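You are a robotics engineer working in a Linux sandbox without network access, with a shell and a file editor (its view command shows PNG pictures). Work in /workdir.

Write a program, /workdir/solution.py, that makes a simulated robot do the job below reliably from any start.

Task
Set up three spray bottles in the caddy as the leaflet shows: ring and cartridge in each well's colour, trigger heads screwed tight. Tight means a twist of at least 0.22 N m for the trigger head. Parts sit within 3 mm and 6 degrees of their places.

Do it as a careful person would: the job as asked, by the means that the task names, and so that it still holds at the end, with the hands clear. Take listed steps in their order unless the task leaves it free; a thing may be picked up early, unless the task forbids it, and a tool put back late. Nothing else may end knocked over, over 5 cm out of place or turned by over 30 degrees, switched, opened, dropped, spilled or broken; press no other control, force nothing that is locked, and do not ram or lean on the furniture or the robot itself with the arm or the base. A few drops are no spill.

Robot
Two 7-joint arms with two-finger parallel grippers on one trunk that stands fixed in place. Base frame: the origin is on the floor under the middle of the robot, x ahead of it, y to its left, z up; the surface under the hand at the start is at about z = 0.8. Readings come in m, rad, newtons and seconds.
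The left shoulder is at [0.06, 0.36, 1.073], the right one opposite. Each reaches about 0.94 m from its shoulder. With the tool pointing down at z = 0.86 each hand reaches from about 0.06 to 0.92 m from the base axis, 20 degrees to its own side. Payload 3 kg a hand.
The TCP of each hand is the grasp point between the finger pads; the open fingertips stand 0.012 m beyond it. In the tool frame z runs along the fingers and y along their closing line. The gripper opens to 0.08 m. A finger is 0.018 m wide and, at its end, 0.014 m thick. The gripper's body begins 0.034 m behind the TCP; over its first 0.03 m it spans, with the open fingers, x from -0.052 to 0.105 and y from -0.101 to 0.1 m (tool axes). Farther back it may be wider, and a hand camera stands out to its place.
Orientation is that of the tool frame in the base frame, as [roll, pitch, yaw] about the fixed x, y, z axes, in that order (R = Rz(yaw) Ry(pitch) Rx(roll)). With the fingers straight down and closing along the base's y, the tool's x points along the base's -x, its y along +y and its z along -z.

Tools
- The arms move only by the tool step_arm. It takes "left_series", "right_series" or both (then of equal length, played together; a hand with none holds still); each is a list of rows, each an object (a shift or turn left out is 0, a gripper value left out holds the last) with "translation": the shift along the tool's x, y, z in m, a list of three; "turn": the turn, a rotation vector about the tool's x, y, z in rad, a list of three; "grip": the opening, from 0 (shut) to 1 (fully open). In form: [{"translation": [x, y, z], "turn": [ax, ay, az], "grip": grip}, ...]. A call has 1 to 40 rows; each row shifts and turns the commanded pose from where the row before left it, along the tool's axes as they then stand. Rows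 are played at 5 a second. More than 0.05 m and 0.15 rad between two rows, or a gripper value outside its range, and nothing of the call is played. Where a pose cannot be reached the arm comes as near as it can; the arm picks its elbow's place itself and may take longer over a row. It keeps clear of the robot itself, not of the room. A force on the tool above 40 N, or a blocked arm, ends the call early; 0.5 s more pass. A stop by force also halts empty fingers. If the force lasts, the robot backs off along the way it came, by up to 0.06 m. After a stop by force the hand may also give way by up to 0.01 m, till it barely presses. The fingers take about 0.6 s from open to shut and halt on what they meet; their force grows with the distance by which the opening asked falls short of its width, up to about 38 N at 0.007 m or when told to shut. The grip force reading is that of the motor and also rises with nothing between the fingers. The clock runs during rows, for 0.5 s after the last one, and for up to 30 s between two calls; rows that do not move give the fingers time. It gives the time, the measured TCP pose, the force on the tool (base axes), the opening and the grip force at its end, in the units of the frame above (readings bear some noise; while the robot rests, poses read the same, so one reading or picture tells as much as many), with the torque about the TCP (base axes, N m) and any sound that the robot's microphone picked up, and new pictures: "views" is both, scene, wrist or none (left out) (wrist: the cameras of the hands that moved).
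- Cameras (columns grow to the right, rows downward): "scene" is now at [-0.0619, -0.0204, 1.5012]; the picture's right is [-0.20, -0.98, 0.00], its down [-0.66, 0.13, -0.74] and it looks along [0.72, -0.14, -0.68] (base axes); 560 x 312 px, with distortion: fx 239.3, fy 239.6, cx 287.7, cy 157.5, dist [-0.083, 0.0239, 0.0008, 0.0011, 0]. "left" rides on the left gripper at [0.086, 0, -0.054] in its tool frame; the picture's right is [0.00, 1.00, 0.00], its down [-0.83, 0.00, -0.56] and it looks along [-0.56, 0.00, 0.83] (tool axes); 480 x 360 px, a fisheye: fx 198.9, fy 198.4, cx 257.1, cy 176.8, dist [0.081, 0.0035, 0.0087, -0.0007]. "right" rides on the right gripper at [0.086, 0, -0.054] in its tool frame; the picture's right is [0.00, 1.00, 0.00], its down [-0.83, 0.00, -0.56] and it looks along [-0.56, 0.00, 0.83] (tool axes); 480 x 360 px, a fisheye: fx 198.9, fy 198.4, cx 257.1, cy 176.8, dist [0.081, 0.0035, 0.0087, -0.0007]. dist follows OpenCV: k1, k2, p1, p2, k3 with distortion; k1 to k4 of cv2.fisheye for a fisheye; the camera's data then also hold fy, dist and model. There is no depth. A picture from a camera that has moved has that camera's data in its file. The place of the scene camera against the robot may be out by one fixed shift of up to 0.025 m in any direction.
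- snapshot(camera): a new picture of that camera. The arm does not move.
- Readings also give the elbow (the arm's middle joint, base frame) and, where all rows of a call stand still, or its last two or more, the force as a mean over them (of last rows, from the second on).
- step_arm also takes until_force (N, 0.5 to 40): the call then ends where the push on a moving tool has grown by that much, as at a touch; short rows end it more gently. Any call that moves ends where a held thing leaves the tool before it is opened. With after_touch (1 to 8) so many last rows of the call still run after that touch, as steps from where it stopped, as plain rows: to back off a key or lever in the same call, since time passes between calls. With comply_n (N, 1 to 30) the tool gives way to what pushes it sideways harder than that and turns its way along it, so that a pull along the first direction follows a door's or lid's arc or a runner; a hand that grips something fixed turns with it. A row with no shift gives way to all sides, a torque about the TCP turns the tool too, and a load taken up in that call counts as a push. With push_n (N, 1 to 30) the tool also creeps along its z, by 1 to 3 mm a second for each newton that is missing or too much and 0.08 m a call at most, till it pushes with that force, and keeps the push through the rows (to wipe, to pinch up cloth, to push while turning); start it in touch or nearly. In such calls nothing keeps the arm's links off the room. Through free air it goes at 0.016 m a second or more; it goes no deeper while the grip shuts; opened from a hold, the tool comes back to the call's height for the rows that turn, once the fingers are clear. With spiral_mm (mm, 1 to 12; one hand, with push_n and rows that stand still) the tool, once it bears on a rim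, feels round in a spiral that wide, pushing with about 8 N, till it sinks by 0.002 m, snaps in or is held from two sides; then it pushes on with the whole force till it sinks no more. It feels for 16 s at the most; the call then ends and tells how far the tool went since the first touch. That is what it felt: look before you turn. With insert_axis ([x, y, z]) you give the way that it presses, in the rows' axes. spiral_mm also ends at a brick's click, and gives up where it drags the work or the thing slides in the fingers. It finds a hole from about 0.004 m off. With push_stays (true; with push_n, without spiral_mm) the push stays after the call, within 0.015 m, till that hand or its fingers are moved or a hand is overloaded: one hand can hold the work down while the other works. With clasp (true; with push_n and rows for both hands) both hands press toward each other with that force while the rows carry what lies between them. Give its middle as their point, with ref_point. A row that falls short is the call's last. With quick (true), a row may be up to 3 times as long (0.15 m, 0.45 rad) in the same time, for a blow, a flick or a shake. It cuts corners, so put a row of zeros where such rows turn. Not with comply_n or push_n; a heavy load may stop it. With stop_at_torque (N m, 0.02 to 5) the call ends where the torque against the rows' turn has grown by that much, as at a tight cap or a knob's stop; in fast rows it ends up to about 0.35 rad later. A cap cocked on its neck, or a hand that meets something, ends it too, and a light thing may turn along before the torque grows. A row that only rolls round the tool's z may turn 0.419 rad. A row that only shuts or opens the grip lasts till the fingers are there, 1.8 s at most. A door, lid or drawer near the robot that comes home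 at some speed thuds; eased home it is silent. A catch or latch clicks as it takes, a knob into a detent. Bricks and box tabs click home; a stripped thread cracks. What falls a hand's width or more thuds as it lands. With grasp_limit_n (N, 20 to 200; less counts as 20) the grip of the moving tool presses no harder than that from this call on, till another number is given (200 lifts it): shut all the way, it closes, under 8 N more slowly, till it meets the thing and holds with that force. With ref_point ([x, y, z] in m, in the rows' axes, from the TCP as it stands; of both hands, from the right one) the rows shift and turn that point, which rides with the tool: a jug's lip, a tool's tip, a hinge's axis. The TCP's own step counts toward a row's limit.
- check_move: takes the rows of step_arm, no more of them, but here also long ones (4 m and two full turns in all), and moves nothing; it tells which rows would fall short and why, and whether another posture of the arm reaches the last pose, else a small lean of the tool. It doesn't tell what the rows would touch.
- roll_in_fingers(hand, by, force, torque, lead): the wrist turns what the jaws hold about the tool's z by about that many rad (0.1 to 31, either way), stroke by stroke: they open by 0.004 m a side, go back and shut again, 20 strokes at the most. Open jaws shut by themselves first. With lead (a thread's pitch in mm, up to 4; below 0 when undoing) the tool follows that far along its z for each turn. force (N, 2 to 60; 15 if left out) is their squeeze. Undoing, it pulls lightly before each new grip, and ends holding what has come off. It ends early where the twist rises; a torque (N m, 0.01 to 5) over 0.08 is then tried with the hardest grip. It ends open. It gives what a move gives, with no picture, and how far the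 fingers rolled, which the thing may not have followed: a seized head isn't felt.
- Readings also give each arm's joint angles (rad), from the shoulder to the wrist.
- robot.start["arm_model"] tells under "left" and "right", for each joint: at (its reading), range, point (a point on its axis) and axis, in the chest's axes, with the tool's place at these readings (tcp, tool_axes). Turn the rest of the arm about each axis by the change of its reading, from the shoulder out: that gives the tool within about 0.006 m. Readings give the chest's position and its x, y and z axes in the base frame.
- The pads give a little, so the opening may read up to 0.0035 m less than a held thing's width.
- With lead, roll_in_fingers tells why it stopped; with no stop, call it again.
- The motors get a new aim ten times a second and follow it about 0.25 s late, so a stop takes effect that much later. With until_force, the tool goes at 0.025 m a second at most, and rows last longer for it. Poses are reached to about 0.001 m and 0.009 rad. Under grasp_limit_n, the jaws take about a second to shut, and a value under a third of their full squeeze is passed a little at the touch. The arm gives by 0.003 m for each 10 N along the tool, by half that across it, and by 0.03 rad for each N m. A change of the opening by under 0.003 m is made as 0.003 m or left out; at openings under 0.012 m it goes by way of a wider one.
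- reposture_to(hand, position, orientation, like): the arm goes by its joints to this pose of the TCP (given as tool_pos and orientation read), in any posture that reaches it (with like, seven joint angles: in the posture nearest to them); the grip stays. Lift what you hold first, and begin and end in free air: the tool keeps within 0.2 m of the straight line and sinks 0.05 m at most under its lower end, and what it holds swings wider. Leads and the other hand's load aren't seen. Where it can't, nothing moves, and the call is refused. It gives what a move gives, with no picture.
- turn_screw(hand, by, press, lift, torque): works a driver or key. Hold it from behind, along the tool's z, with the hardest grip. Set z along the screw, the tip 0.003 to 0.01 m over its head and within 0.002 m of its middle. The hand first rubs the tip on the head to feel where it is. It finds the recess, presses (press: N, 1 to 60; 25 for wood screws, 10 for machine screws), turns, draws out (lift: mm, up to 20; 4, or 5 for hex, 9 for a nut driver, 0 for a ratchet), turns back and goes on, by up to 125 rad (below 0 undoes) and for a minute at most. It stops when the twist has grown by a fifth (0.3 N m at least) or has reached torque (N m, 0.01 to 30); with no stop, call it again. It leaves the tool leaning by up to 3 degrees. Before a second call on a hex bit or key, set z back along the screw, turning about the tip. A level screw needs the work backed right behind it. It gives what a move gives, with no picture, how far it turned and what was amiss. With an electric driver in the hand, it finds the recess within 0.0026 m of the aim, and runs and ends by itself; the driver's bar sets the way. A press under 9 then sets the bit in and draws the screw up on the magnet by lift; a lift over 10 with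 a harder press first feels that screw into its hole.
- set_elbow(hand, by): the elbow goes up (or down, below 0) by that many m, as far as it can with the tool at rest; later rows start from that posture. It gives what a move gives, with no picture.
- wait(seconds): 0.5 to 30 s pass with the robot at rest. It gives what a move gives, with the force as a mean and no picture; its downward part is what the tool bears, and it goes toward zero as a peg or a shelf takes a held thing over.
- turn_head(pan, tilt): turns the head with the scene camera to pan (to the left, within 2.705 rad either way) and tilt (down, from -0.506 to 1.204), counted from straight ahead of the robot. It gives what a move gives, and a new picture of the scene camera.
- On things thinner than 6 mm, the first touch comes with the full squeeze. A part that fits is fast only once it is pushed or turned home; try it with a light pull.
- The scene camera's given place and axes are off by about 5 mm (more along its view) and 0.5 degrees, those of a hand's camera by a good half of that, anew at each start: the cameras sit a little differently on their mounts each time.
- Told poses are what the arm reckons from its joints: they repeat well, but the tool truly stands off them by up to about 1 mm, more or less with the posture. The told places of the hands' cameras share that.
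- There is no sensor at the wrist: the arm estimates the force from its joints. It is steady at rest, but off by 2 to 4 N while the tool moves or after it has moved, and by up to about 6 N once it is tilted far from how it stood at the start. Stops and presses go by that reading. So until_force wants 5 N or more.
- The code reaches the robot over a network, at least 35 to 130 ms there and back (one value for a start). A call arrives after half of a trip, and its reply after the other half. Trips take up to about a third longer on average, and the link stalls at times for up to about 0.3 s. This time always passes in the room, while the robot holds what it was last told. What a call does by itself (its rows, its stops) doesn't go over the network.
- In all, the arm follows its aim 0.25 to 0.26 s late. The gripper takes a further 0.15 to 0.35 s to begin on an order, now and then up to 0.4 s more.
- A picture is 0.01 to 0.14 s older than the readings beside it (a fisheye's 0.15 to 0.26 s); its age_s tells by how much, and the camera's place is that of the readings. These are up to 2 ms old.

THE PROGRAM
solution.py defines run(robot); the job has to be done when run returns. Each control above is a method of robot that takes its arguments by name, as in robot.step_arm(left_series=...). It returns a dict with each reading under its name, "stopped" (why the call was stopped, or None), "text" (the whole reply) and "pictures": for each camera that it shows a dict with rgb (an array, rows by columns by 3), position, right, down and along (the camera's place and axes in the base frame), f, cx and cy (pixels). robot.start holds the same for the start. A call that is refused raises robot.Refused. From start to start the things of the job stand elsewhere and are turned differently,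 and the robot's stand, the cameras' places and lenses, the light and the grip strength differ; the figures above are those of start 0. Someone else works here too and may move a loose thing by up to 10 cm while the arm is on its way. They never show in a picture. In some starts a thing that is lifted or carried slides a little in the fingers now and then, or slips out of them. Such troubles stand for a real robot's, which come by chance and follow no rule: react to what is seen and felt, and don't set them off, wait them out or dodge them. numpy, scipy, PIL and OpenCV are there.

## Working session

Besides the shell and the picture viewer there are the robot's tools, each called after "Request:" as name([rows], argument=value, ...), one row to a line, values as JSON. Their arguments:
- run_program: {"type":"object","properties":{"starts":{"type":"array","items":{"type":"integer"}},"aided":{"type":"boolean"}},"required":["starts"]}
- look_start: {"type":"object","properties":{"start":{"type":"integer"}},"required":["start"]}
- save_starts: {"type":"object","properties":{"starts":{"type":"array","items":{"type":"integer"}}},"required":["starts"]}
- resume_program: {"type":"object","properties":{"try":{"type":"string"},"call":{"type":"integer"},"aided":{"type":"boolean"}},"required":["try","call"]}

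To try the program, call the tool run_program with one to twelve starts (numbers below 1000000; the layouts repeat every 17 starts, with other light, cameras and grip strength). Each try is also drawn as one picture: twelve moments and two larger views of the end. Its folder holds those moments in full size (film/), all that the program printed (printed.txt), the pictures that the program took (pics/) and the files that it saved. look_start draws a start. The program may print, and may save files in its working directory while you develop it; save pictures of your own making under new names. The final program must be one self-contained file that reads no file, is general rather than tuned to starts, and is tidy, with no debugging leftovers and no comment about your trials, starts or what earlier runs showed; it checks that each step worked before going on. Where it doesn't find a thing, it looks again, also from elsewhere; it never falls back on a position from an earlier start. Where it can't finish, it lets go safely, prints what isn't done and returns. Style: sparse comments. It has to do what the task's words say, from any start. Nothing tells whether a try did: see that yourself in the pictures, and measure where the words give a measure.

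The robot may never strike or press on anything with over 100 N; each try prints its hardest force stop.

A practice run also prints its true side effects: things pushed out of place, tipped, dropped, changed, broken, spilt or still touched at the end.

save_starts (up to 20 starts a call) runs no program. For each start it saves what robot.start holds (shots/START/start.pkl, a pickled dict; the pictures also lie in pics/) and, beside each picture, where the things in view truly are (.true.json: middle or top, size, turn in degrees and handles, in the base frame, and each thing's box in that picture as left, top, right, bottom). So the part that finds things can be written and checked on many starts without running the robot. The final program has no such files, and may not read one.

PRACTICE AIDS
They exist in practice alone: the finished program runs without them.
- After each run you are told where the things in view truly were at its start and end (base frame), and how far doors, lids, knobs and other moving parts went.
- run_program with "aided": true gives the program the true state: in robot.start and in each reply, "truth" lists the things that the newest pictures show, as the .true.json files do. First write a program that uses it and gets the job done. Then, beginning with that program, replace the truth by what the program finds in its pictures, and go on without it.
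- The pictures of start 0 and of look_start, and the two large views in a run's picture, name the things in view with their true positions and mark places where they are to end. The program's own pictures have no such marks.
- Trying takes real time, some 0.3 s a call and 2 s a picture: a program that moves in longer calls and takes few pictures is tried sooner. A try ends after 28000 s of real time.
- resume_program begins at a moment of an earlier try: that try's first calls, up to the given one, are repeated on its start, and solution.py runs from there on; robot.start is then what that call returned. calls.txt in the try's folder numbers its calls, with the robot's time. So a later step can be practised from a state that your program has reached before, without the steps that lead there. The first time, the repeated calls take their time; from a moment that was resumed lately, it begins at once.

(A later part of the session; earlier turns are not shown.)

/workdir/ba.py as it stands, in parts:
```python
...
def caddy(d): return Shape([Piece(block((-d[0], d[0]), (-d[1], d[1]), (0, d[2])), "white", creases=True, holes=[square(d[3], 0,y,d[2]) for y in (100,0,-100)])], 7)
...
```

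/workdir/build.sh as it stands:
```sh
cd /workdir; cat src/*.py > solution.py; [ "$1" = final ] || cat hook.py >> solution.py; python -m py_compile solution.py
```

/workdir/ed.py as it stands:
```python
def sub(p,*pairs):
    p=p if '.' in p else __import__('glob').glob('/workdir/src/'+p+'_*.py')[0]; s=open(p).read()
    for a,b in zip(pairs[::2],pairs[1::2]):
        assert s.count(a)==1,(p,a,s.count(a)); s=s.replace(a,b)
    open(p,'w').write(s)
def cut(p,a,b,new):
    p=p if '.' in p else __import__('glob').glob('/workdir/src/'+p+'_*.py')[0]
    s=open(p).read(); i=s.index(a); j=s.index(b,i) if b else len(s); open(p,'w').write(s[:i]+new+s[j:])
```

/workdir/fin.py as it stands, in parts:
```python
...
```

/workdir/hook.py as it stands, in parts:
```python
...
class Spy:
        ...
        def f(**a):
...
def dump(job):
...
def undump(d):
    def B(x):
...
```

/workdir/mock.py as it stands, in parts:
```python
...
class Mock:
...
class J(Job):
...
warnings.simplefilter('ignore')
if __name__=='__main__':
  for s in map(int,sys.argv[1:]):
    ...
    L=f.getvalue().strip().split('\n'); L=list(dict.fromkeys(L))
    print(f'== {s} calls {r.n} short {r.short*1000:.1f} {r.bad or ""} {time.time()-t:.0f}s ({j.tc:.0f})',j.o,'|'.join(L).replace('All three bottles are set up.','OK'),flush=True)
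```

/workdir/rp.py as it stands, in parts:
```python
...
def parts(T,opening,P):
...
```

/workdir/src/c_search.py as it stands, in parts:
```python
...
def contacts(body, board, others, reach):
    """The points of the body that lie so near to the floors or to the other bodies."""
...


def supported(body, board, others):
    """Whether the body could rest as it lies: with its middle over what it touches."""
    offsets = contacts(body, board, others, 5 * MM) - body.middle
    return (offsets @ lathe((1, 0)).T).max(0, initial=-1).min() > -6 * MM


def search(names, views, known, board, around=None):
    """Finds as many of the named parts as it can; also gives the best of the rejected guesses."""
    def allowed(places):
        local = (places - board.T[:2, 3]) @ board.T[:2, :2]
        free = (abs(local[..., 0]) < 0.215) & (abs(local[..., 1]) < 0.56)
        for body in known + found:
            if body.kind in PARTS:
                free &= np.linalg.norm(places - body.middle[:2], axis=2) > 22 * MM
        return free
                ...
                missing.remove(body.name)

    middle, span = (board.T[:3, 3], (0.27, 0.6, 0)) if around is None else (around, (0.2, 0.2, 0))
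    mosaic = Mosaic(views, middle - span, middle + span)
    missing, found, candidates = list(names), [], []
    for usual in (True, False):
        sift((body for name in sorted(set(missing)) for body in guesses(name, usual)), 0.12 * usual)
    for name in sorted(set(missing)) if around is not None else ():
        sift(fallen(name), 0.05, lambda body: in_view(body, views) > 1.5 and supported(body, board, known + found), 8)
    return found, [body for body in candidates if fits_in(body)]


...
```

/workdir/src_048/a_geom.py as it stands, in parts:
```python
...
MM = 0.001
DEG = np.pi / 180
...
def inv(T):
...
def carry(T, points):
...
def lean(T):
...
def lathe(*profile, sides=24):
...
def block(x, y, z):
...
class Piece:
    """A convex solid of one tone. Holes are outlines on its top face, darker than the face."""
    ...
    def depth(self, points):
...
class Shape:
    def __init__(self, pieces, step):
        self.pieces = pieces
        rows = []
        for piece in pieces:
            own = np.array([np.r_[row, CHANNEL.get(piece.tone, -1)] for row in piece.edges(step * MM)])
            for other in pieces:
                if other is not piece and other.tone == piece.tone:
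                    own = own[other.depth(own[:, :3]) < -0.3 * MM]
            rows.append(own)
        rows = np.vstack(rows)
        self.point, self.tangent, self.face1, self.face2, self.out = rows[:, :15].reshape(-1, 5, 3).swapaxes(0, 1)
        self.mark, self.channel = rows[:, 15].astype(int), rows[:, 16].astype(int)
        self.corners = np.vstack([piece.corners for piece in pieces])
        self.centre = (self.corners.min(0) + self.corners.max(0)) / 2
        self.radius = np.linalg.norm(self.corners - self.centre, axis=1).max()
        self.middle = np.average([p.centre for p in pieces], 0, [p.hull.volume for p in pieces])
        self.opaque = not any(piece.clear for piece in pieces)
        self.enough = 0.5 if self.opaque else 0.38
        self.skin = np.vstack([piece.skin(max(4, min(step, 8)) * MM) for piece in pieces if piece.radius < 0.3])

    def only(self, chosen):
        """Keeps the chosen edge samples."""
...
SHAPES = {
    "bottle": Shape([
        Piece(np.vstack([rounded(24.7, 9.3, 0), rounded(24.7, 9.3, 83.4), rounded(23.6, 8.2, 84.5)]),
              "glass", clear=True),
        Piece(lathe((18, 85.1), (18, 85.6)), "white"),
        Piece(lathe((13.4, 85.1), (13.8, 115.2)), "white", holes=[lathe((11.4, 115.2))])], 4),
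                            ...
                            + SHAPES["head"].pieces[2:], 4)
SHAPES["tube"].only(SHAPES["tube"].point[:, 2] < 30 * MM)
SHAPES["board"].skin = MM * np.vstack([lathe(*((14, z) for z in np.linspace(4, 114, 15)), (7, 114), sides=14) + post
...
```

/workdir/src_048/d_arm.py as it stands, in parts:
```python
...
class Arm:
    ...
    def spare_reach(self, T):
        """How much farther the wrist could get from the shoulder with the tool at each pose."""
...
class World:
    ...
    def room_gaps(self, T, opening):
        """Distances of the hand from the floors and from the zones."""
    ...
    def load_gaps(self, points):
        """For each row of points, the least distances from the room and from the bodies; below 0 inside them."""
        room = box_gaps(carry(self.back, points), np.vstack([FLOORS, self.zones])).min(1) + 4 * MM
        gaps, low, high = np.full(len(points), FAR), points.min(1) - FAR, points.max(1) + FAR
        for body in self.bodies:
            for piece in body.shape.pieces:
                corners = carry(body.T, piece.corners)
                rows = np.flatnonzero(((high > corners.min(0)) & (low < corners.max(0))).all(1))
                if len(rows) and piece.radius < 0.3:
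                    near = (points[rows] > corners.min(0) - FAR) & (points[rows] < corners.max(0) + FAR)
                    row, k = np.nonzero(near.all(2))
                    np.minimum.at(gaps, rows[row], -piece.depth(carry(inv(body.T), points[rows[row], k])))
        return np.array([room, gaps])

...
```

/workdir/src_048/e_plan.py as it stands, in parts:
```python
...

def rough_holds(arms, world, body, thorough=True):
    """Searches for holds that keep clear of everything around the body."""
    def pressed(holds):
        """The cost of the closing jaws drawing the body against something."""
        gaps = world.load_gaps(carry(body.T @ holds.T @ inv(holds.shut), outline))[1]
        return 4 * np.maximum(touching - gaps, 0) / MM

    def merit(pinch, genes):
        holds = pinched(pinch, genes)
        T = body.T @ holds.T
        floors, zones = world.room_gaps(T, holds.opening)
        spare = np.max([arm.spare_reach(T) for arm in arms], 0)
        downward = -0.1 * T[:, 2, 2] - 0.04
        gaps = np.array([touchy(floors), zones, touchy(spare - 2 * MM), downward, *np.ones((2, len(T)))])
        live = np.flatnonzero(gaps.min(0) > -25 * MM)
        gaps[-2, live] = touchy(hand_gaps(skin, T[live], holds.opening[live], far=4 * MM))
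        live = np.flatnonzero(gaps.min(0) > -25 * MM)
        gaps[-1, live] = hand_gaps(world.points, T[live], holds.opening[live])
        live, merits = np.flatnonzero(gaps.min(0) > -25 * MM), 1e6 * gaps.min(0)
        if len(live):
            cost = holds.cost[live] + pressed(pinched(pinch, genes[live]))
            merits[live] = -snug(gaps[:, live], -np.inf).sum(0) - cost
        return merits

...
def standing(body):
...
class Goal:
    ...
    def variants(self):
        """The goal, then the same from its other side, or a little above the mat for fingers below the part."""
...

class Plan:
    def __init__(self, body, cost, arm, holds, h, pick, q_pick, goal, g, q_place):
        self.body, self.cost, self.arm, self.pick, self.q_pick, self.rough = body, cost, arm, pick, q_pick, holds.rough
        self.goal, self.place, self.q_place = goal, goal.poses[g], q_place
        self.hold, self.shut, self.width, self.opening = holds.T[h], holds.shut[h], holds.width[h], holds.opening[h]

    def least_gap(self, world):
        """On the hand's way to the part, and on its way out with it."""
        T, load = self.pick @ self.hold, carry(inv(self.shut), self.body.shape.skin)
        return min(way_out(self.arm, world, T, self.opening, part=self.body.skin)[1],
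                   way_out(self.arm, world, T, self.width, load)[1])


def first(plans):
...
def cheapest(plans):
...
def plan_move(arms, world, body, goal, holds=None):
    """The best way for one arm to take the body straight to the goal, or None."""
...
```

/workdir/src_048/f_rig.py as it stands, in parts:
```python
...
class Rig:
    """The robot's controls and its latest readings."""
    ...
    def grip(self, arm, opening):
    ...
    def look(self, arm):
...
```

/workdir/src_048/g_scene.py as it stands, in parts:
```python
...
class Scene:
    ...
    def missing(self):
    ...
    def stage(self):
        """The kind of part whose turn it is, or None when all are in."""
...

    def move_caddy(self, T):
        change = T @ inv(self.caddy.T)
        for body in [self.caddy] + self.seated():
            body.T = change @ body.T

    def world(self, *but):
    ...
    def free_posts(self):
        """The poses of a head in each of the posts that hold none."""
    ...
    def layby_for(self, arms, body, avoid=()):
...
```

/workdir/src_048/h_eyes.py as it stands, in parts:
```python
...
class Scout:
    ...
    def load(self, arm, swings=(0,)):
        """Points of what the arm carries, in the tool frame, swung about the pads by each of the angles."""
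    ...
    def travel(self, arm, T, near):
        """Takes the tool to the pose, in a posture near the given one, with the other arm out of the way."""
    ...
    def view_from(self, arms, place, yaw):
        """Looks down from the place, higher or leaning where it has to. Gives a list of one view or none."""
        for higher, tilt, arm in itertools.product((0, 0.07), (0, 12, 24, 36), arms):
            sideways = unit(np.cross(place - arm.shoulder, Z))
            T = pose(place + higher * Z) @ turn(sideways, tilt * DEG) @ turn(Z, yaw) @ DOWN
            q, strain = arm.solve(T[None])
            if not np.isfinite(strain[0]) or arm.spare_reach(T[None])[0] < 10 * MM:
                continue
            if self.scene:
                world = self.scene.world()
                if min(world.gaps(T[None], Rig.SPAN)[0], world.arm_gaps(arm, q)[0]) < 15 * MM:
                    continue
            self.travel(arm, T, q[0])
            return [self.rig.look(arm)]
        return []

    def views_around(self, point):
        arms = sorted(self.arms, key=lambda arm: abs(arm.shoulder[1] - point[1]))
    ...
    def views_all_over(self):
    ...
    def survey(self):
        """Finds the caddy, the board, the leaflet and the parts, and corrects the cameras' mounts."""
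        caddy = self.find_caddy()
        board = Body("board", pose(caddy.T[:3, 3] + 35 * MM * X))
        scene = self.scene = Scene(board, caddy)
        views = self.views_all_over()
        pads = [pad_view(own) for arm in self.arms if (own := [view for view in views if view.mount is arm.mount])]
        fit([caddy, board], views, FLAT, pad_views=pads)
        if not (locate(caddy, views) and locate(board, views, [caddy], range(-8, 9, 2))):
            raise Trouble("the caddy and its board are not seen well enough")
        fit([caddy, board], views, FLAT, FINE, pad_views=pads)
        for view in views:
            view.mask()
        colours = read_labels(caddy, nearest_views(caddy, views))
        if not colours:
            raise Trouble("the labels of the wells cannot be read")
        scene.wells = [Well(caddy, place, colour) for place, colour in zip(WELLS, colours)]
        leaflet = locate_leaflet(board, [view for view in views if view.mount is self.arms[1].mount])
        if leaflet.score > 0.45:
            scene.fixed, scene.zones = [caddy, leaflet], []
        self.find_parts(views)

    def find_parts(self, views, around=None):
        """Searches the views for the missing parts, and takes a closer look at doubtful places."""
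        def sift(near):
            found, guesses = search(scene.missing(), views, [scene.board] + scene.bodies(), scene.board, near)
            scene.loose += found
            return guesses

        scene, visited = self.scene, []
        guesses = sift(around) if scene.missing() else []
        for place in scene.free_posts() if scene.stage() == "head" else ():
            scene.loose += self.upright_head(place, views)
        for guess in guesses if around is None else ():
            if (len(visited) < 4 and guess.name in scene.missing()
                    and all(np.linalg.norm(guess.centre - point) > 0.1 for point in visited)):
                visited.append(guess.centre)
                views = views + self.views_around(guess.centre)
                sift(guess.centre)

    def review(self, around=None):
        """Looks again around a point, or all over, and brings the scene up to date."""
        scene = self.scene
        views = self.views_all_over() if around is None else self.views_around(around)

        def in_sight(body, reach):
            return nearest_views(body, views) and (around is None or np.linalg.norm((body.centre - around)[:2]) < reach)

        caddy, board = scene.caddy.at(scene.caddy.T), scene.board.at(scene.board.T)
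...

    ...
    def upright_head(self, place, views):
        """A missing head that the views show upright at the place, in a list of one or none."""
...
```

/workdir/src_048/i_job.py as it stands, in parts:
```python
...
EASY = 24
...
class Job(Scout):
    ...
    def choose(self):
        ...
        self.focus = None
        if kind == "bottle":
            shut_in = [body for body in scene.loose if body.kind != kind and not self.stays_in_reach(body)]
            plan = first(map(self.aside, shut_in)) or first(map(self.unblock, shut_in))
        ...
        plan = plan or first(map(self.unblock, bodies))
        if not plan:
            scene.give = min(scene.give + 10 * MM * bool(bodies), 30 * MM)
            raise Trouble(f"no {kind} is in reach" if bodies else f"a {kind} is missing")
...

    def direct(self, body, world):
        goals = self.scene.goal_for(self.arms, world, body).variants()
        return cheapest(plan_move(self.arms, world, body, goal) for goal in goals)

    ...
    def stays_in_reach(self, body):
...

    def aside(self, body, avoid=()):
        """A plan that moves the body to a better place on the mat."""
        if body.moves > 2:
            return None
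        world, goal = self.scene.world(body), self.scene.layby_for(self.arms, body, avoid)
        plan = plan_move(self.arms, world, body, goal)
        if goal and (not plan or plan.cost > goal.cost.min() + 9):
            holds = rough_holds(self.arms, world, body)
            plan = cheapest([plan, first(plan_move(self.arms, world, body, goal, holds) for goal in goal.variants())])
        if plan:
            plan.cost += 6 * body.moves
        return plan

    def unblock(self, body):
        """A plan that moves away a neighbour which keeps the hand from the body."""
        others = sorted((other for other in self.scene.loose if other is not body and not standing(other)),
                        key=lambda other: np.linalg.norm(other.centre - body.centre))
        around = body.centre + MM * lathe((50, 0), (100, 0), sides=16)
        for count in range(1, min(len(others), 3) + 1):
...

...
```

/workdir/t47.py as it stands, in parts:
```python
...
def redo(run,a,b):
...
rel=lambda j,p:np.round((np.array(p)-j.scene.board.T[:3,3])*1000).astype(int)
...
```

```bash
cd /workdir; cat > e54.py <<'E'
from ed import *
cut('c','def supported(','def search(','''def could_rest(body, board, others):
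    """Whether the body has its middle over what it touches, and no edge of another one runs through it."""
    offsets = contacts(body, board, others, 5 * MM) - body.middle
    edges = np.vstack([carry(inv(body.T) @ other.T, other.shape.point) for other in others])
    return ((offsets @ lathe((1, 0)).T).max(0, initial=-1).min() > -6 * MM
            and all(piece.depth(edges).max() < 5 * MM for piece in body.shape.pieces))


''')
sub('c','and supported(body, board','and could_rest(body, board')
sub('h','''        scene = self.scene
        views = self.views_all_over() if around is None else self.views_around(around)
''','''        scene = self.scene
        views = self.views_all_over() if around is None else self.views_around(around)
''','''            self.travel(arm, T, q[0])
            return [self.rig.look(arm)]
''','''            self.travel(arm, T, q[0])
            if self.load(arm) is None:
                self.rig.grip(arm, Rig.SPAN)
            return [self.rig.look(arm)]
''')
E
python e54.py; export OMP_NUM_THREADS=1; (python t47.py 047_start202:23:33:62:85 > o1.txt 2>&1 &); timeout 570 python t47.py 047_start205:15:41:108; sleep 20; cat o1.txt; cat t46.py
```

```text
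205 15 30s  OK bottle[-56 -25 98]t0 s0.63 e0;
205 41 31s  OK bottle[ -33 -135 66]t89 s0.62 e1;
205 108 55s  OK head[ 7 83 81]t155 s0.65 e1;
202 23 34s  OK bottle[-25 53 65]t90 s0.64 e1;
202 33 34s  OK bottle[-155 38 25]t91 s0.64 e1; OK bottle[-18 68 65]t87 s0.64 e1;
202 62 31s  MISS bottle[-34 125 68]t61;
from fin import *
st=pickle.load(open('runs/044_start166/start.pkl','rb')); arms=[Arm(k,st) for k in ('right','left')]
for run,ids,pt,name,stage in (('046_start199',[202,205,208,211],(0.722,-0.477,0.834),'blue ring',2),('046_start191',[1239, 1233, 1280, 1277],(0.691,0.139,0.889),'head',3)):
    sc,mk,all_ids,V=fviews(run); W=[mk(i,0.05) for i in ids]; pt=np.array(pt)+(.05,-.06,0)
    if stage==2:
        f,_=search(NAMES,V,[sc.board,sc.caddy],sc.board); sc.loose=[b for b in f if b.kind in('head','cartridge')]
    for w in sc.wells:
        for k in PARTS:
            if (k=='bottle' or k=='ring' and w.colour!='blue') if stage==2 else (k!='head' or w.colour!='red'): w.put(Body(w.name(k),w.seat(k)),False)
    t=time.time(); f,g=search(sc.missing(),W,[sc.board]+sc.bodies(),sc.board,pt); print([(b.name,b.centre,lean(b.T)/DEG,b.score) for b in f],time.time()-t)
    sc.loose+=f
    j=Job.__new__(Job); j.scene=sc; j.arms=arms; j.clear=set(); p=j.choose(); T,P=p.pick@p.hold,p.place@p.shut
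    print(p.body.name,p.goal.kind,p.arm.side,p.cost,p.rough,p.width,p.opening,p.hold[2,3],180-lean(T)/DEG,180-lean(P)/DEG,lean(p.place)/DEG,p.least_gap(sc.world(p.body)),time.time()-t)
```

```bash
cd /workdir; cat > e55.py <<'E'
from ed import *
cut('h','    def find_parts(','    def review(','''    def find_parts(self, views, around=None):
        """Searches the views for the missing parts, and takes a closer look at doubtful places."""
        def sift(near):
            found, guesses = search(scene.missing(), views, [scene.board] + scene.bodies(), scene.board, near)
            scene.loose += found
            return guesses

        def doubtful(guesses):
            visited = []
            for guess in guesses:
                if (len(visited) < 4 and guess.name in scene.missing()
                        and all(np.linalg.norm(guess.centre - point) > 0.1 for point in visited)):
                    visited.append(guess.centre)
                    yield guess.centre
            if scene.missing():
                yield scene.caddy.centre

        scene = self.scene
        rejected = sift(around) if scene.missing() else []
        for place in scene.free_posts() if scene.stage() == "head" else ():
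            scene.loose += self.upright_head(place, views)
        for point in doubtful(rejected) if around is None else ():
            views = views + self.views_around(point)
            sift(point)

''')
sub('g','''    def move_caddy(self, T):
''','''    def over_wells(self, body):
        return (abs(carry(inv(self.caddy.T), body.skin)[:, :2]) < (28 * MM, 128 * MM)).all(1).any()

    def move_caddy(self, T):
''')
cut('i','        if kind == "bottle":\n            shut_in','        if not plan:\n            scene.give','''        plan = self.best_move(list(filter(scene.over_wells, scene.loose)))
        if not plan and kind == "bottle":
            shut_in = [body for body in scene.loose if body.kind != kind and not self.stays_in_reach(body)]
            plan = first(map(self.aside, shut_in)) or first(map(self.unblock, shut_in))
        bodies = [body for body in scene.loose if body.kind == kind]
        plan = plan or self.best_move(list(filter(standing, bodies)) or bodies)
''')
sub('i','''    def direct(self, body, world):
''','''    def best_move(self, bodies):
        """Takes one of the bodies to its place if that is easy, else aside, else frees one."""
        plan = cheapest(self.direct(body, self.scene.world(body)) for body in bodies if body.kind == self.scene.stage())
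        if not plan or plan.cost > EASY:
            plan = cheapest([plan] + [self.aside(body) for body in bodies if not standing(body)])
        return plan or first(map(self.unblock, bodies))

    def direct(self, body, world):
''')
E
python e55.py; sed -n '/def choose/,/def direct/p' src/i_job.py
cat > t55.py <<'E'
from t47 import *
for spec in sys.argv[1:]:
    run,a=spec.split(':'); a=int(a); f=f'lay/rev_{run}_{a}.pkl'
    if os.path.exists(f): d=pickle.load(open(f,'rb')); j=Job.__new__(Job); j.scene=undump(d); j.clear=set(); st=pickle.load(open(f'runs/{run}/start.pkl','rb')); j.arms=[Arm(k,st) for k in ('right','left')]
    else:
        j=redo(run,a,a+3); sc=j.scene; B=lambda b:(b.name,b.T.copy(),b.moves)
        pickle.dump(dict(board=B(sc.board), fixed=[B(b) for b in sc.fixed], loose=[B(b) for b in sc.loose], zones=sc.zones,wells=[(w.place, w.colour, [B(b) for b in w.parts.values()]) for w in sc.wells]),open(f,'wb'))
    sc=j.scene; t=time.time(); j.clear=set(sc.loose)
    print(spec,[(b.name,rel(j,b.centre).tolist(),round(lean(b.T)/DEG),bool(sc.over_wells(b))) for b in sc.loose if b.kind==sc.stage()])
    for b in sc.loose:
        if b.kind==sc.stage() and (lean(b.T)>130*DEG or sc.over_wells(b) or b.kind=='bottle' and lean(b.T)>40*DEG):
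            p=j.best_move([b])
            if not p: print('  none',rel(j,b.centre)); continue
            T,P=p.pick@p.hold,p.place@p.shut
            print('  ',rel(j,b.centre),'moves',p.body.name,rel(j,p.body.centre),p.goal.kind,p.arm.side,f'c{p.cost:.0f}',p.rough,f'w{p.width*1000:.0f} z{p.hold[2,3]*1000:.0f} tilt {180-lean(T)/DEG:.0f}/{180-lean(P)/DEG:.0f} placed t{lean(p.place)/DEG:.0f} gap {p.least_gap(sc.world(p.body))*1000:.1f} {time.time()-t:.0f}s',flush=True)
E
export OMP_NUM_THREADS=1; (python t55.py 047_start202:23 047_start202:33 047_start202:85 > o1.txt 2>&1 &); timeout 570 python t55.py 047_start205:15 047_start205:41 047_start205:96 047_start205:108; cat o1.txt
```

```text
    def choose(self):
        scene, kind = self.scene, self.scene.stage()
        self.focus = None
        plan = self.best_move(list(filter(scene.over_wells, scene.loose)))
        if not plan and kind == "bottle":
            shut_in = [body for body in scene.loose if body.kind != kind and not self.stays_in_reach(body)]
            plan = first(map(self.aside, shut_in)) or first(map(self.unblock, shut_in))
        bodies = [body for body in scene.loose if body.kind == kind]
        plan = plan or self.best_move(list(filter(standing, bodies)) or bodies)
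        if not plan:
            scene.give = min(scene.give + 10 * MM * bool(bodies), 30 * MM)
            raise Trouble(f"no {kind} is in reach" if bodies else f"a {kind} is missing")
        return plan

    def best_move(self, bodies):
        """Takes one of the bodies to its place if that is easy, else aside, else frees one."""
        plan = cheapest(self.direct(body, self.scene.world(body)) for body in bodies if body.kind == self.scene.stage())
        if not plan or plan.cost > EASY:
            plan = cheapest([plan] + [self.aside(body) for body in bodies if not standing(body)])
        return plan or first(map(self.unblock, bodies))

    def direct(self, body, world):
047_start205:15 [('bottle', [-109, 365, 58], 0, False), ('bottle', [-9, 413, 54], 19, False), ('bottle', [-56, -25, 98], 0, True)]
   [-56 -25  98] moves bottle [-56 -25  98] well right c0 False w49 z82 tilt 0/0 placed t0 gap 2.5 0s
047_start205:41 [('bottle', [-109, 365, 58], 0, False), ('bottle', [-9, 413, 54], 19, False), ('bottle', [-33, -135, 66], 89, True)]
   [ -33 -135   66] moves bottle [ -33 -135   66] well right c3 False w49 z77 tilt 29/60 placed t0 gap 2.5 0s
047_start205:96 [('head', [37, 262, 25], 102, False), ('head', [-152, -109, 25], 102, False), ('head', [45, 152, 77], 177, False)]
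   [ 45 152  77] moves head [ 37 262  25] mat left c9 False w36 z103 tilt 4/4 placed t101 gap 4.1 6s
047_start205:108 [('head', [37, 262, 25], 102, False), ('head', [45, 152, 77], 177, False), ('head', [7, 83, 81], 155, True)]
   [ 45 152  77] moves head [ 7 83 81] mat right c28 True w36 z102 tilt 10/49 placed t101 gap 2.5 20s
   [ 7 83 81] moves head [ 7 83 81] mat right c28 True w36 z102 tilt 10/49 placed t101 gap 2.5 35s
047_start202:23 [('bottle', [36, 328, 58], 0, False), ('bottle', [-25, 53, 65], 90, True)]
   [-25  53  65] moves bottle [-25  53  65] well right c9 False w49 z77 tilt 1/90 placed t0 gap 2.5 0s
047_start202:33 [('bottle', [-155, 38, 25], 91, False), ('bottle', [-18, 68, 65], 87, True)]
   [-155   38   25] moves bottle [-155   38   25] well right c14 False w49 z82 tilt 91/0 placed t0 gap 4.4 0s
   [-18  68  65] moves bottle [-18  68  65] well right c11 False w49 z62 tilt 27/60 placed t0 gap 2.0 1s
047_start202:85 [('bottle', [46, 50, 25], 90, False), ('bottle', [-34, 125, 69], 62, True)]
   [46 50 25] moves bottle [46 50 25] mat right c24 True w28 z110 tilt 22/65 placed t0 gap 2.1 9s
   [-34 125  69] moves bottle [46 50 25] mat right c24 True w28 z110 tilt 22/65 placed t0 gap 2.1 27s
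```

```bash
cd /workdir; head -30 pl.py; cat > t56.py <<'E'
from mock import *
import io,contextlib
def play(sc,tag,start=0):
    r=Mock(pickle.load(open(f'shots/{start}/start.pkl','rb'))); j=r.job=J(r); j.given=sc; j.o=''; j.tc=0; t=time.time(); f=io.StringIO()
    with contextlib.redirect_stdout(f):
        try: j.run()
        except Exception: print(traceback.format_exc()[-700:])
    L=list(dict.fromkeys(f.getvalue().strip().split('\n')))
    print(f'== {tag} short {r.short*1000:.1f} {time.time()-t:.0f}s',j.o,'|'.join(L).replace('All three bottles are set up.','OK'),flush=True)
if __name__=='__main__':
  for spec in sys.argv[1:]:
    run,a=spec.split(':'); play(undump(pickle.load(open(f'lay/rev_{run}_{a}.pkl','rb'))),spec,int(run[-3:])%17)
E
export OMP_NUM_THREADS=1; (python t56.py 047_start205:108 > o1.txt 2>&1 &); timeout 570 python t56.py 047_start205:96 047_start202:85; cat o1.txt
```

```text
from dims import *
def scene(s):
    st=pickle.load(open(f'shots/{s}/start.pkl','rb')); arms=[Arm(k,st) for k in ('right','left')]
    A=[Body(*x) for x in pickle.load(open(f'lay/{s}.pkl','rb'))]
    sc=Scene(A[0],A[1]); sc.fixed.append(A[2]); sc.loose=A[3:]; sc.wells=[Well(A[1],p,c) for p,c in zip(WELLS,('red','blue','green'))]
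    return arms,sc
def at(sc,x,y): return min(sc.loose,key=lambda b:np.linalg.norm((b.centre-sc.board.T[:3,3])[:2]*1000-(x,y)))
def why(arms,w,poses,holds,n=6,rise=0):
    T=(poses[:,None]@holds.T[None]).reshape(-1,4,4); op=np.tile(holds.opening,len(poses)); k=T[:,2,2]<.2; T=T[k]; op=op[k]
    f,z=w.room_gaps(T,op); g=hand_gaps(w.points,T,op,HOVER); g0=hand_gaps(w.points,T,op)
    for i in np.argsort(-np.minimum(np.where(f>.001,1,f),np.minimum(z,g)))[:n]:
        o=''
        for a in arms:
            q,s=a.solve(T[i:i+1]); o+=f' {a.side[0]} {s[0]:.1f} arm {w.arm_gaps(a,q)[0]*1000:.0f} hov {a.inverse(T[i:i+1]@pose(-HOVER*Z),q,6)[1][0]*1000:.1f}'
        print(f'floor {f[i]*1000:.1f} zone {z[i]*1000:.0f} gap {g[i]*1000:.1f} ({g0[i]*1000:.1f}) z {np.round(T[i,:3,2],2)} x {np.round(T[i,:3,0],2)}',o)
def top(sc,T=None,opening=.045,k=1.0,box=(-210,260,-260,260)):
    im=np.full((int((box[1]-box[0])*k),int((box[3]-box[2])*k),3),235,np.uint8); B=sc.board.T[:3,3]
    def poly(P,col,fill=True):
        P=(P-B)*1000; h=cv2.convexHull((np.c_[box[3]-P[:,1],box[1]-P[:,0]]*k*8).astype(np.int32))
        cv2.fillConvexPoly(im,h,col,cv2.LINE_AA,3) if fill else cv2.polylines(im,[h],True,col,1,cv2.LINE_AA,3)
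    col=dict(red=(220,40,40),green=(30,160,60),blue=(40,80,230),white=(255,255,255),grey=(150,150,150),dark=(70,70,70),glass=(170,200,210))
    for b in [sc.board]+sc.bodies():
        for p in b.shape.pieces: poly(carry(b.T,p.corners),(190,190,170) if b.name=='caddy' else (0,0,0) if b.name=='board' and p.tone=='grey' else col[p.tone])
    if T is not None:
        for bx in HAND: poly(carry(T,block(*bx)),(255,140,0),False)
        for sg in (1,-1): poly(carry(T,(block(*FINGER[0])+Y*opening/2)*(1,sg,1)),(255,0,255),False)
    return im
== 047_start205:96 short 0.0 47s  hH(-152,-108)>m(-144,-194)r c8; hH(-78,-233)>pPr c4g4.4; hH(37,262)>m(40,350)l c9g4.1; hH(-9,291)>pPr c4g4.3; Trying again: no head is in reach.|Not done: head of the red well.
== 047_start202:85 short 0.0 246s  bB(46,50)>m(-109,-330)rR27 c24g2.1; rC(-110,-69)>m(-110,269)r c4g4.3; rC(-110,269)>m(-110,269)l c9g4.4; rC(-110,269)>m(-110,269)l c15g4.4; Trying again: no bottle is in reach.|Not done: bottle of the red well, ring of the red well, ring of the blue well, ring of the green well, cartridge of the red well, cartridge of the blue well, cartridge of the green well, head of the red well, head of the blue well, head of the green well.
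== 047_start205:108 short 0.1 64s  hH(7,82)>m(-202,-265)rR36 c28g2.5; hH(-135,-303)>pPr c4g4.3; hH(37,262)>m(40,350)l c9g4.3; hH(-9,291)>pPr c4g4.5; Trying again: no head is in reach.|Not done: head of the red well.
```

```bash
cd /workdir; cat > e56.py <<'E'
from ed import *
sub('a','''        self.pieces = pieces
        rows = []
''','''        self.pieces = self.solids = pieces
        rows = []
''','''SHAPES["tube"].only(''','''SHAPES["caddy"].solids = [Piece(block(x, y, (0, 39.2)), "white") for x, y in (
    *((x, (-145, 145)) for x in ((-36, -26), (26, 36))),
    *(((-36, 36), y) for y in ((-145, -126), (-74, -26), (26, 74), (126, 145))))]
SHAPES["tube"].only(''')
sub('d','''            for piece in body.shape.pieces:
                corners = carry(body.T, piece.corners)''','''            for piece in body.shape.solids:
                corners = carry(body.T, piece.corners)''')
sub('e','''def rough_holds(arms, world, body, thorough=True):
    """Searches for holds that keep clear of everything around the body."""
''','''def rough_holds(arms, world, body, thorough=True, rest=None):
    """Searches for holds that keep clear of everything around the body, and of the floors where it is to rest."""
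''','''        floors, zones = world.room_gaps(T, holds.opening)
        spare = np.max([arm.spare_reach(T) for arm in arms], 0)
        downward = -0.1 * T[:, 2, 2] - 0.04
''','''        floors, zones = world.room_gaps(T, holds.opening)
        spare = np.max([arm.spare_reach(T) for arm in arms], 0)
        downward = -0.1 * T[:, 2, 2] - 0.04
        if rest is not None:
            floors = np.minimum(floors, world.room_gaps(rest @ holds.shut, holds.opening)[0])
            downward = np.minimum(downward, -0.1 * (rest @ holds.shut)[:, 2, 2] - 0.04)
''')
cut('i','    def aside(self','    def unblock(','''    def aside(self, body, avoid=()):
        """A plan that moves the body to a better place on the mat."""
        def roughly(rest=None):
            holds = rough_holds(self.arms, world, body, rest=rest)
            return first(plan_move(self.arms, world, body, variant, holds) for variant in goal.variants())

        world, goal = self.scene.world(body), body.moves < 3 and self.scene.layby_for(self.arms, body, avoid)
        if not goal:
            return None
        plan = plan_move(self.arms, world, body, goal)
        if not plan or plan.cost > goal.cost.min() + 9:
            plan = cheapest([plan, roughly()])
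        plan = plan or first(map(roughly, goal.turned_from(body.T)))
        if plan:
            plan.cost += 6 * body.moves
        return plan

''')
sub('e','''

class Plan:
''','''
    def turned_from(self, T):
        """A few of its poses in which other sides of the part face up than at T, the least turned first."""
        chosen = [T]
        for rest in sorted(self.poses, key=lambda rest: -round(rest[2, :3] @ T[2, :3], 3)):
            if all(rest[2, :3] @ other[2, :3] < np.cos(20 * DEG) for other in chosen):
                chosen.append(rest)
        return chosen[1:4]


class Plan:
''')
E
python e56.py; export OMP_NUM_THREADS=1; (python t56.py 047_start205:108 047_start205:96 > o1.txt 2>&1 &); timeout 570 python t56.py 047_start202:85; sleep 60; cat o1.txt
```

```text
== 047_start202:85 short 0.0 39s  bB(46,50)>m(-120,-271)rR49 c20g2.5; hH(-67,-155)>pPr c4g4.6; hH(65,-154)>pPr c5g4.3; hH(149,-123)>m(-113,-166)rR12 c10g4.4; hH(-64,-226)>pPr c4g4.3; OK
== 047_start205:108 short 0.1 44s  hH(7,82)>m(-202,-265)rR36 c28g2.5; hH(-135,-303)>pPr c4g4.3; hH(37,262)>m(40,350)l c9g4.3; hH(-9,291)>pPr c4g4.5; hH(45,151)>m(-92,-369)rR4 c12g3.6; hH(-92,-292)>pPr c4g4.3; OK
== 047_start205:96 short 0.0 30s  hH(-152,-108)>m(-144,-194)r c8; hH(-78,-233)>pPr c4g4.4; hH(37,262)>m(40,350)l c9g4.1; hH(-9,291)>pPr c4g4.3; hH(45,151)>m(-92,-369)rR4 c12g4.6; hH(-92,-292)>pPr c4g4.5; OK
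```

```bash
cd /workdir; export OMP_NUM_THREADS=1; (python mock.py 0 1 2 3 4 5 6 7 8 > m1.log 2>&1 &); python mock.py 9 10 11 12 13 14 15 16 > m2.log 2>&1; sleep 20; cat m1.log m2.log | sed 's/\(.\{40\}\).*\(.\{30\}\)$/\1 ... \2/'; awk 'length>120' src/*.py; sh build.sh
```

```text
== 0 calls 325 short 0.0  39s (30)  hH(1 ... 8g3.9; hH(102,-116)>wr c19; OK
== 1 calls 299 short 0.0  45s (32)  hH(9 ... 8; hH(-77,-233)>pPr c4g4.1; OK
== 2 calls 285 short 0.0  40s (26)  hH(1 ... 9; hH(-63,-226)>pPr c4g4.1; OK
== 3 calls 307 short 0.1  55s (43)  bR(1 ... 13; hH(11,-225)>pPr c4g4.0; OK
== 4 calls 336 short 0.0  72s (58)  hH(1 ... 7g4.0; hH(102,-116)>wr c16; OK
== 5 calls 301 short 0.0  48s (40)  rR(1 ... .5; hH(26,-227)>pPr c4g3.9; OK
== 6 calls 300 short 0.0  52s (43)  hH(1 ... 0; hH(-70,-334)>pPr c4g3.9; OK
== 9 calls 286 short 0.1  47s (36)  hH(- ... 10; hH(11,-225)>pPr c4g3.9; OK
== 10 calls 291 short 0.0  35s (27)  hH( ... 10; hH(-88,294)>pPr c4g4.4; OK
== 11 calls 341 short 0.0  40s (32)  hH( ... 7g4.1; hH(102,-116)>wr c16; OK
== 12 calls 301 short 0.0  47s (39)  hH( ... 6; hH(-19,-233)>pPr c4g4.1; OK
== 13 calls 306 short 0.2  41s (33)  hH( ... 2.5; hH(5,-240)>pPr c4g4.1; OK
== 14 calls 292 short 0.1  46s (35)  bB( ... .6; hH(30,-225)>pPr c4g3.9; OK
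== 15 calls 285 short 0.0  40s (29)  hH( ... 10; hH(26,-227)>pPr c4g3.8; OK
== 16 calls 280 short 0.0  59s (52)  hH( ... 0; hH(113,-259)>pPr c4g3.9; OK
```

Request:
run_program(starts=[206,207,208,209,210,211,212,213,214,215,216,217], aided=true)

```text
start 206: the simulator could not run this start; take another

start 207: the simulator could not run this start; take another

start 208: the program ran to its end; ended at 1219 s after 525 calls; force stops 0; side effects: none; picture: runs/048_start208/film.png
truly, at the start (base frame, m): square bottle middle [0.875, 0.009, 0.87], turned -5.0 degrees; red code ring middle [0.565, -0.369, 0.818], turned -40.0 degrees; red refill cartridge middle [0.593, -0.512, 0.836], turned -11.0 degrees; square bottle middle [0.599, 0.005, 0.87], turned 77.0 degrees; blue code ring middle [0.776, -0.346, 0.818], turned -21.0 degrees; blue refill cartridge middle [0.676, -0.551, 0.836], turned 12.0 degrees; square bottle middle [0.715, 0.051, 0.87], turned -99.0 degrees; green code ring middle [0.74, -0.551, 0.818], turned -119.0 degrees; green refill cartridge middle [0.844, -0.443, 0.836], turned -3.0 degrees; trigger head middle [0.716, 0.191, 0.834], turned 80.0 degrees; trigger head middle [0.606, -0.194, 0.836], turned 100.0 degrees; trigger head middle [0.877, -0.175, 0.835], turned -179.0 degrees; bottle caddy leaflet middle [0.731, 0.484, 0.933], turned -88.0 degrees; bottle caddy middle [0.685, -0.18, 0.833], turned -90.0 degrees; bottle caddy board middle [0.72, -0.18, 0.863], turned -90.0 degrees; top drawer middle [0.79, 0.42, 0.686], slid to 0.0 (shut 0.0, open 0.475)
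truly, at the end (base frame, m): square bottle middle [0.685, -0.079, 0.874], turned -95.0 degrees; red code ring middle [0.685, -0.079, 0.908], turned 5.0 degrees; red refill cartridge middle [0.684, -0.079, 0.911], turned -46.0 degrees; square bottle middle [0.684, -0.279, 0.874], turned 85.0 degrees; blue code ring middle [0.684, -0.179, 0.908], turned -115.0 degrees; square bottle middle [0.684, -0.179, 0.874], turned -95.0 degrees; green code ring middle [0.684, -0.279, 0.908], turned -81.0 degrees; trigger head middle [0.671, -0.279, 0.904], turned -90.0 degrees; trigger head middle [0.672, -0.079, 0.904], turned -89.0 degrees; trigger head middle [0.671, -0.179, 0.904], turned -89.0 degrees
truly, parts that move: top drawer slides from 0 (shut) to 475 (open) mm: 0 at the start, 0 to 0 on the way, 0 at the end; blue trigger turns from 0 (shut) to 30 (open) degrees: -0 at the start, -0 to -0 on the way, -0 at the end; left double base unit door turns from 0 (shut) to 108 (open) degrees: 0 at the start, 0 to 0 on the way, 0 at the end; kitchen cleaner trigger turns from 0 (shut) to 20 (open) degrees: -0 at the start, -0 to -0 on the way, -0 at the end; blue nozzle turns from 0 (shut) to 90 (open) degrees: 0 at the start, 0 to 0 on the way, 0 at the end; right double base unit door turns from 0 (shut) to 108 (open) degrees: 0 at the start, 0 to 0 on the way, 0 at the end
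Trying again: the right hand was stopped or lost its part on the way up.
Trying again: the fingers missed the green ring.
All three bottles are set up.

start 209: the simulator could not run this start; take another

start 210: the simulator could not run this start; take another

start 211: the simulator could not run this start; take another

start 212: the program ran to its end; ended at 1689 s after 714 calls; force stops 0; side effects: none; picture: runs/048_start212/film.png
truly, at the start (base frame, m): square bottle middle [0.515, 0.236, 0.87], turned -36.0 degrees; red code ring middle [0.5, -0.18, 0.818], turned 108.0 degrees; red refill cartridge middle [0.774, -0.356, 0.836], turned 166.0 degrees; square bottle middle [0.721, 0.1, 0.87], turned -2.0 degrees; blue code ring middle [0.489, -0.291, 0.818], turned 21.0 degrees; blue refill cartridge middle [0.66, -0.548, 0.812], turned -178.0 degrees; square bottle middle [0.713, 0.202, 0.87], turned -86.0 degrees; green code ring middle [0.507, -0.489, 0.818], turned 53.0 degrees; green refill cartridge middle [0.618, -0.467, 0.836], turned 61.0 degrees; trigger head middle [0.478, 0.027, 0.836], turned 41.0 degrees; trigger head middle [0.694, 0.025, 0.836], turned -101.0 degrees; trigger head middle [0.513, -0.056, 0.836], turned -124.0 degrees; bottle caddy middle [0.585, -0.13, 0.833], turned -90.0 degrees; bottle caddy board middle [0.62, -0.13, 0.863], turned -90.0 degrees; bottle caddy leaflet middle [0.59, 0.543, 0.933], turned -90.0 degrees; sponge middle [0.89, -0.21, 0.816]
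truly, at the end (base frame, m): square bottle middle [0.585, -0.229, 0.874], turned -5.0 degrees; red code ring middle [0.586, -0.029, 0.908], turned -64.0 degrees; red refill cartridge middle [0.585, -0.029, 0.911], turned 106.0 degrees; square bottle middle [0.585, -0.129, 0.874], turned -5.0 degrees; blue code ring middle [0.585, -0.129, 0.908], turned 51.0 degrees; square bottle middle [0.586, -0.029, 0.874], turned -95.0 degrees; green code ring middle [0.585, -0.229, 0.908], turned 106.0 degrees; trigger head middle [0.573, -0.03, 0.904], turned -88.0 degrees; trigger head middle [0.572, -0.129, 0.904], turned -94.0 degrees; trigger head middle [0.572, -0.229, 0.904], turned -90.0 degrees
truly, parts that move: kitchen cleaner trigger turns from 0 (shut) to 20 (open) degrees: -0 at the start, -0 to -0 on the way, -0 at the end; blue trigger turns from 0 (shut) to 30 (open) degrees: -0 at the start, -0 to -0 on the way, -0 at the end; top drawer slides from 0 (shut) to 475 (open) mm: 0 at the start, 0 to 0 on the way, 0 at the end; right double base unit door turns from 0 (shut) to 108 (open) degrees: 0 at the start, 0 to 0 on the way, 0 at the end; left double base unit door turns from 0 (shut) to 108 (open) degrees: 0 at the start, 0 to 0 on the way, 0 at the end; blue nozzle turns from 0 (shut) to 90 (open) degrees: 0 at the start, 0 to 0 on the way, 0 at the end
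Trying again: the hand met something on its way to the red ring.
Trying again: the right arm did not get there (stopped (right hand): the held thing left the tool; the commanded pose is now the measured one).
Trying again: the blue cartridge is not where it was put.
Trying again: the right arm did not get there (stopped (right hand): the held thing left the tool; the commanded pose is now the measured one).
Trying again: the hand met something on its way to the head.
All three bottles are set up.

start 213: the simulator could not run this start; take another

start 214: the simulator could not run this start; take another

start 215: the program ran to its end; ended at 1172 s after 527 calls; force stops 0; side effects: none; picture: runs/048_start215/film.png
truly, at the start (base frame, m): square bottle middle [0.583, -0.19, 0.87], turned -51.0 degrees; red code ring middle [0.889, -0.372, 0.815], turned 143.0 degrees; red refill cartridge middle [0.571, -0.278, 0.836], turned 79.0 degrees; square bottle middle [0.706, 0.136, 0.87], turned -118.0 degrees; blue code ring middle [0.782, -0.597, 0.818], turned -103.0 degrees; blue refill cartridge middle [0.874, -0.555, 0.836], turned 25.0 degrees; square bottle middle [0.71, 0.015, 0.87], turned 143.0 degrees; green code ring middle [0.611, -0.618, 0.818], turned -179.0 degrees; green refill cartridge middle [0.906, -0.287, 0.812], turned -88.0 degrees; trigger head middle [0.814, 0.068, 0.836], turned -115.0 degrees; trigger head middle [0.771, -0.236, 0.836], turned 67.0 degrees; trigger head middle [0.57, -0.368, 0.836], turned 54.0 degrees; bottle caddy middle [0.685, -0.23, 0.833], turned -90.0 degrees; bottle caddy board middle [0.72, -0.23, 0.863], turned -90.0 degrees; bottle caddy leaflet middle [0.67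, 0.428, 0.933], turned -82.0 degrees
truly, at the end (base frame, m): square bottle middle [0.686, -0.329, 0.874], turned -5.0 degrees; red code ring middle [0.687, -0.129, 0.908], turned -116.0 degrees; red refill cartridge middle [0.687, -0.129, 0.911], turned 48.0 degrees; square bottle middle [0.687, -0.129, 0.874], turned 84.0 degrees; blue code ring middle [0.687, -0.229, 0.908], turned -45.0 degrees; blue refill cartridge middle [0.686, -0.229, 0.911], turned 85.0 degrees; square bottle middle [0.686, -0.229, 0.874], turned 175.0 degrees; green code ring middle [0.686, -0.329, 0.908], turned -109.0 degrees; green refill cartridge middle [0.686, -0.329, 0.911], turned 30.0 degrees; trigger head middle [0.673, -0.329, 0.904], turned -90.0 degrees; trigger head middle [0.673, -0.228, 0.904], turned -91.0 degrees; trigger head middle [0.674, -0.129, 0.904], turned -89.0 degrees
truly, parts that move: blue trigger turns from 0 (shut) to 30 (open) degrees: -0 at the start, -0 to -0 on the way, -0 at the end; kitchen cleaner trigger turns from 0 (shut) to 20 (open) degrees: -0 at the start, -0 to -0 on the way, -0 at the end; left double base unit door turns from 0 (shut) to 108 (open) degrees: 0 at the start, 0 to 0 on the way, 0 at the end; top drawer slides from 0 (shut) to 475 (open) mm: 0 at the start, 0 to 0 on the way, 0 at the end; right double base unit door turns from 0 (shut) to 108 (open) degrees: 0 at the start, 0 to 0 on the way, 0 at the end
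All three bottles are set up.

start 216: the simulator could not run this start; take another

start 217: the program ran to its end; ended at 1061 s after 462 calls; force stops 0; side effects: none; picture: runs/048_start217/film.png
truly, at the start (base frame, m): square bottle middle [0.433, 0.137, 0.87], turned 89.0 degrees; red code ring middle [0.458, -0.303, 0.818], turned 156.0 degrees; red refill cartridge middle [0.557, -0.423, 0.836], turned 120.0 degrees; square bottle middle [0.413, -0.006, 0.87], turned 23.0 degrees; blue code ring middle [0.479, -0.559, 0.818], turned 20.0 degrees; blue refill cartridge middle [0.574, -0.561, 0.836], turned -65.0 degrees; square bottle middle [0.532, 0.054, 0.87], turned -26.0 degrees; green code ring middle [0.431, -0.458, 0.818], turned -44.0 degrees; green refill cartridge middle [0.703, -0.55, 0.836], turned -7.0 degrees; trigger head middle [0.668, -0.11, 0.836], turned 140.0 degrees; trigger head middle [0.654, 0.026, 0.836], turned 51.0 degrees; trigger head middle [0.648, -0.294, 0.836], turned -175.0 degrees; bottle caddy leaflet middle [0.526, 0.471, 0.933], turned -83.0 degrees; bottle caddy middle [0.535, -0.18, 0.833], turned -90.0 degrees; bottle caddy board middle [0.57, -0.18, 0.863], turned -90.0 degrees; kitchen cleaner trigger middle [0.967, -0.336, 1.025], turned to -0.0 degrees (shut 0.0, open 20.0)
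truly, at the end (base frame, m): square bottle middle [0.537, -0.079, 0.874], turned 85.0 degrees; red code ring middle [0.538, -0.078, 0.908], turned -60.0 degrees; red refill cartridge middle [0.538, -0.079, 0.911], turned 78.0 degrees; square bottle middle [0.537, -0.179, 0.874], turned -5.0 degrees; blue code ring middle [0.536, -0.178, 0.908], turned 87.0 degrees; blue refill cartridge middle [0.537, -0.179, 0.911], turned -95.0 degrees; square bottle middle [0.536, -0.279, 0.874], turned -5.0 degrees; green code ring middle [0.536, -0.279, 0.908], turned 10.0 degrees; green refill cartridge middle [0.536, -0.279, 0.911], turned -42.0 degrees; trigger head middle [0.524, -0.178, 0.904], turned -93.0 degrees; trigger head middle [0.523, -0.279, 0.904], turned -89.0 degrees; trigger head middle [0.524, -0.078, 0.904], turned -92.0 degrees; bottle caddy leaflet middle [0.526, 0.471, 0.933], turned -83.0 degrees
truly, parts that move: kitchen cleaner trigger turns from 0 (shut) to 20 (open) degrees: -0 at the start, -0 to -0 on the way, -0 at the end; blue nozzle turns from 0 (shut) to 90 (open) degrees: 0 at the start, 0 to 0 on the way, 0 at the end; blue trigger turns from 0 (shut) to 30 (open) degrees: -0 at the start, -0 to -0 on the way, -0 at the end; left double base unit door turns from 0 (shut) to 108 (open) degrees: 0 at the start, 0 to 0 on the way, 0 at the end; top drawer slides from 0 (shut) to 475 (open) mm: 0 at the start, 0 to 0 on the way, 0 at the end; right double base unit door turns from 0 (shut) to 108 (open) degrees: 0 at the start, 0 to 0 on the way, 0 at the end
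All three bottles are set up.
```

```bash
cd /workdir; ls -d runs/048*; df -h /workdir /tmp | cat; free -m; ps -eo pid,pcpu,rss,etime,args --sort=-rss | head -6 | cut -c1-150; du -sh runs; for d in runs/048*; do echo $d $(ls $d | tr '\n' ' '); done; tail -2 m1.log | cut -c1-40,200-
```

```text
runs/048_start206
runs/048_start207
runs/048_start208
runs/048_start209
runs/048_start210
runs/048_start211
runs/048_start212
runs/048_start213
runs/048_start214
runs/048_start215
runs/048_start216
runs/048_start217
Filesystem      Size  Used Avail Use% Mounted on
/dev/vda        252G  4.4G   77G   6% /
/dev/vda        252G  4.4G   77G   6% /
               total        used        free      shared  buff/cache   available
Mem:            3984         360        3439          13         414        3624
Swap:              0           0           0
  PID %CPU   RSS     ELAPSED COMMAND
    1  0.5 13772    06:48:01 /process_api --firecracker-init --addr 0.0.0.0:2024 --max-ws-buffer-size 32768 --block-local-connections --log-vsock-port
 4298  0.0  3964       00:00 ps -eo pid,pcpu,rss,etime,args --sort=-rss
 4300  0.0  3396       00:00 cut -c1-150
 4299  0.0  3176       00:00 head -6
2.9G	runs
runs/048_start206 dev.pkl log.txt pics printed.txt solution.py start.pkl
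runs/048_start207 dev.pkl log.txt pics printed.txt solution.py start.pkl
runs/048_start208 calls.txt dev.pkl film film.png log.txt pics printed.txt solution.py start.pkl
runs/048_start209 dev.pkl log.txt pics printed.txt solution.py start.pkl
runs/048_start210 dev.pkl log.txt pics printed.txt solution.py start.pkl
runs/048_start211 dev.pkl log.txt pics printed.txt solution.py start.pkl
runs/048_start212 calls.txt dev.pkl film film.png log.txt pics printed.txt solution.py start.pkl
runs/048_start213 dev.pkl log.txt pics printed.txt solution.py start.pkl
runs/048_start214 dev.pkl log.txt pics printed.txt solution.py start.pkl
runs/048_start215 calls.txt dev.pkl film film.png log.txt pics printed.txt solution.py start.pkl
runs/048_start216 dev.pkl log.txt pics printed.txt solution.py start.pkl
runs/048_start217 calls.txt dev.pkl film film.png log.txt pics printed.txt solution.py start.pkl
== 7 calls 291 short 0.0  85s (67)  hH(1
== 8 calls 297 short 0.0  226s (190)  hHc4g3.8; OK
```

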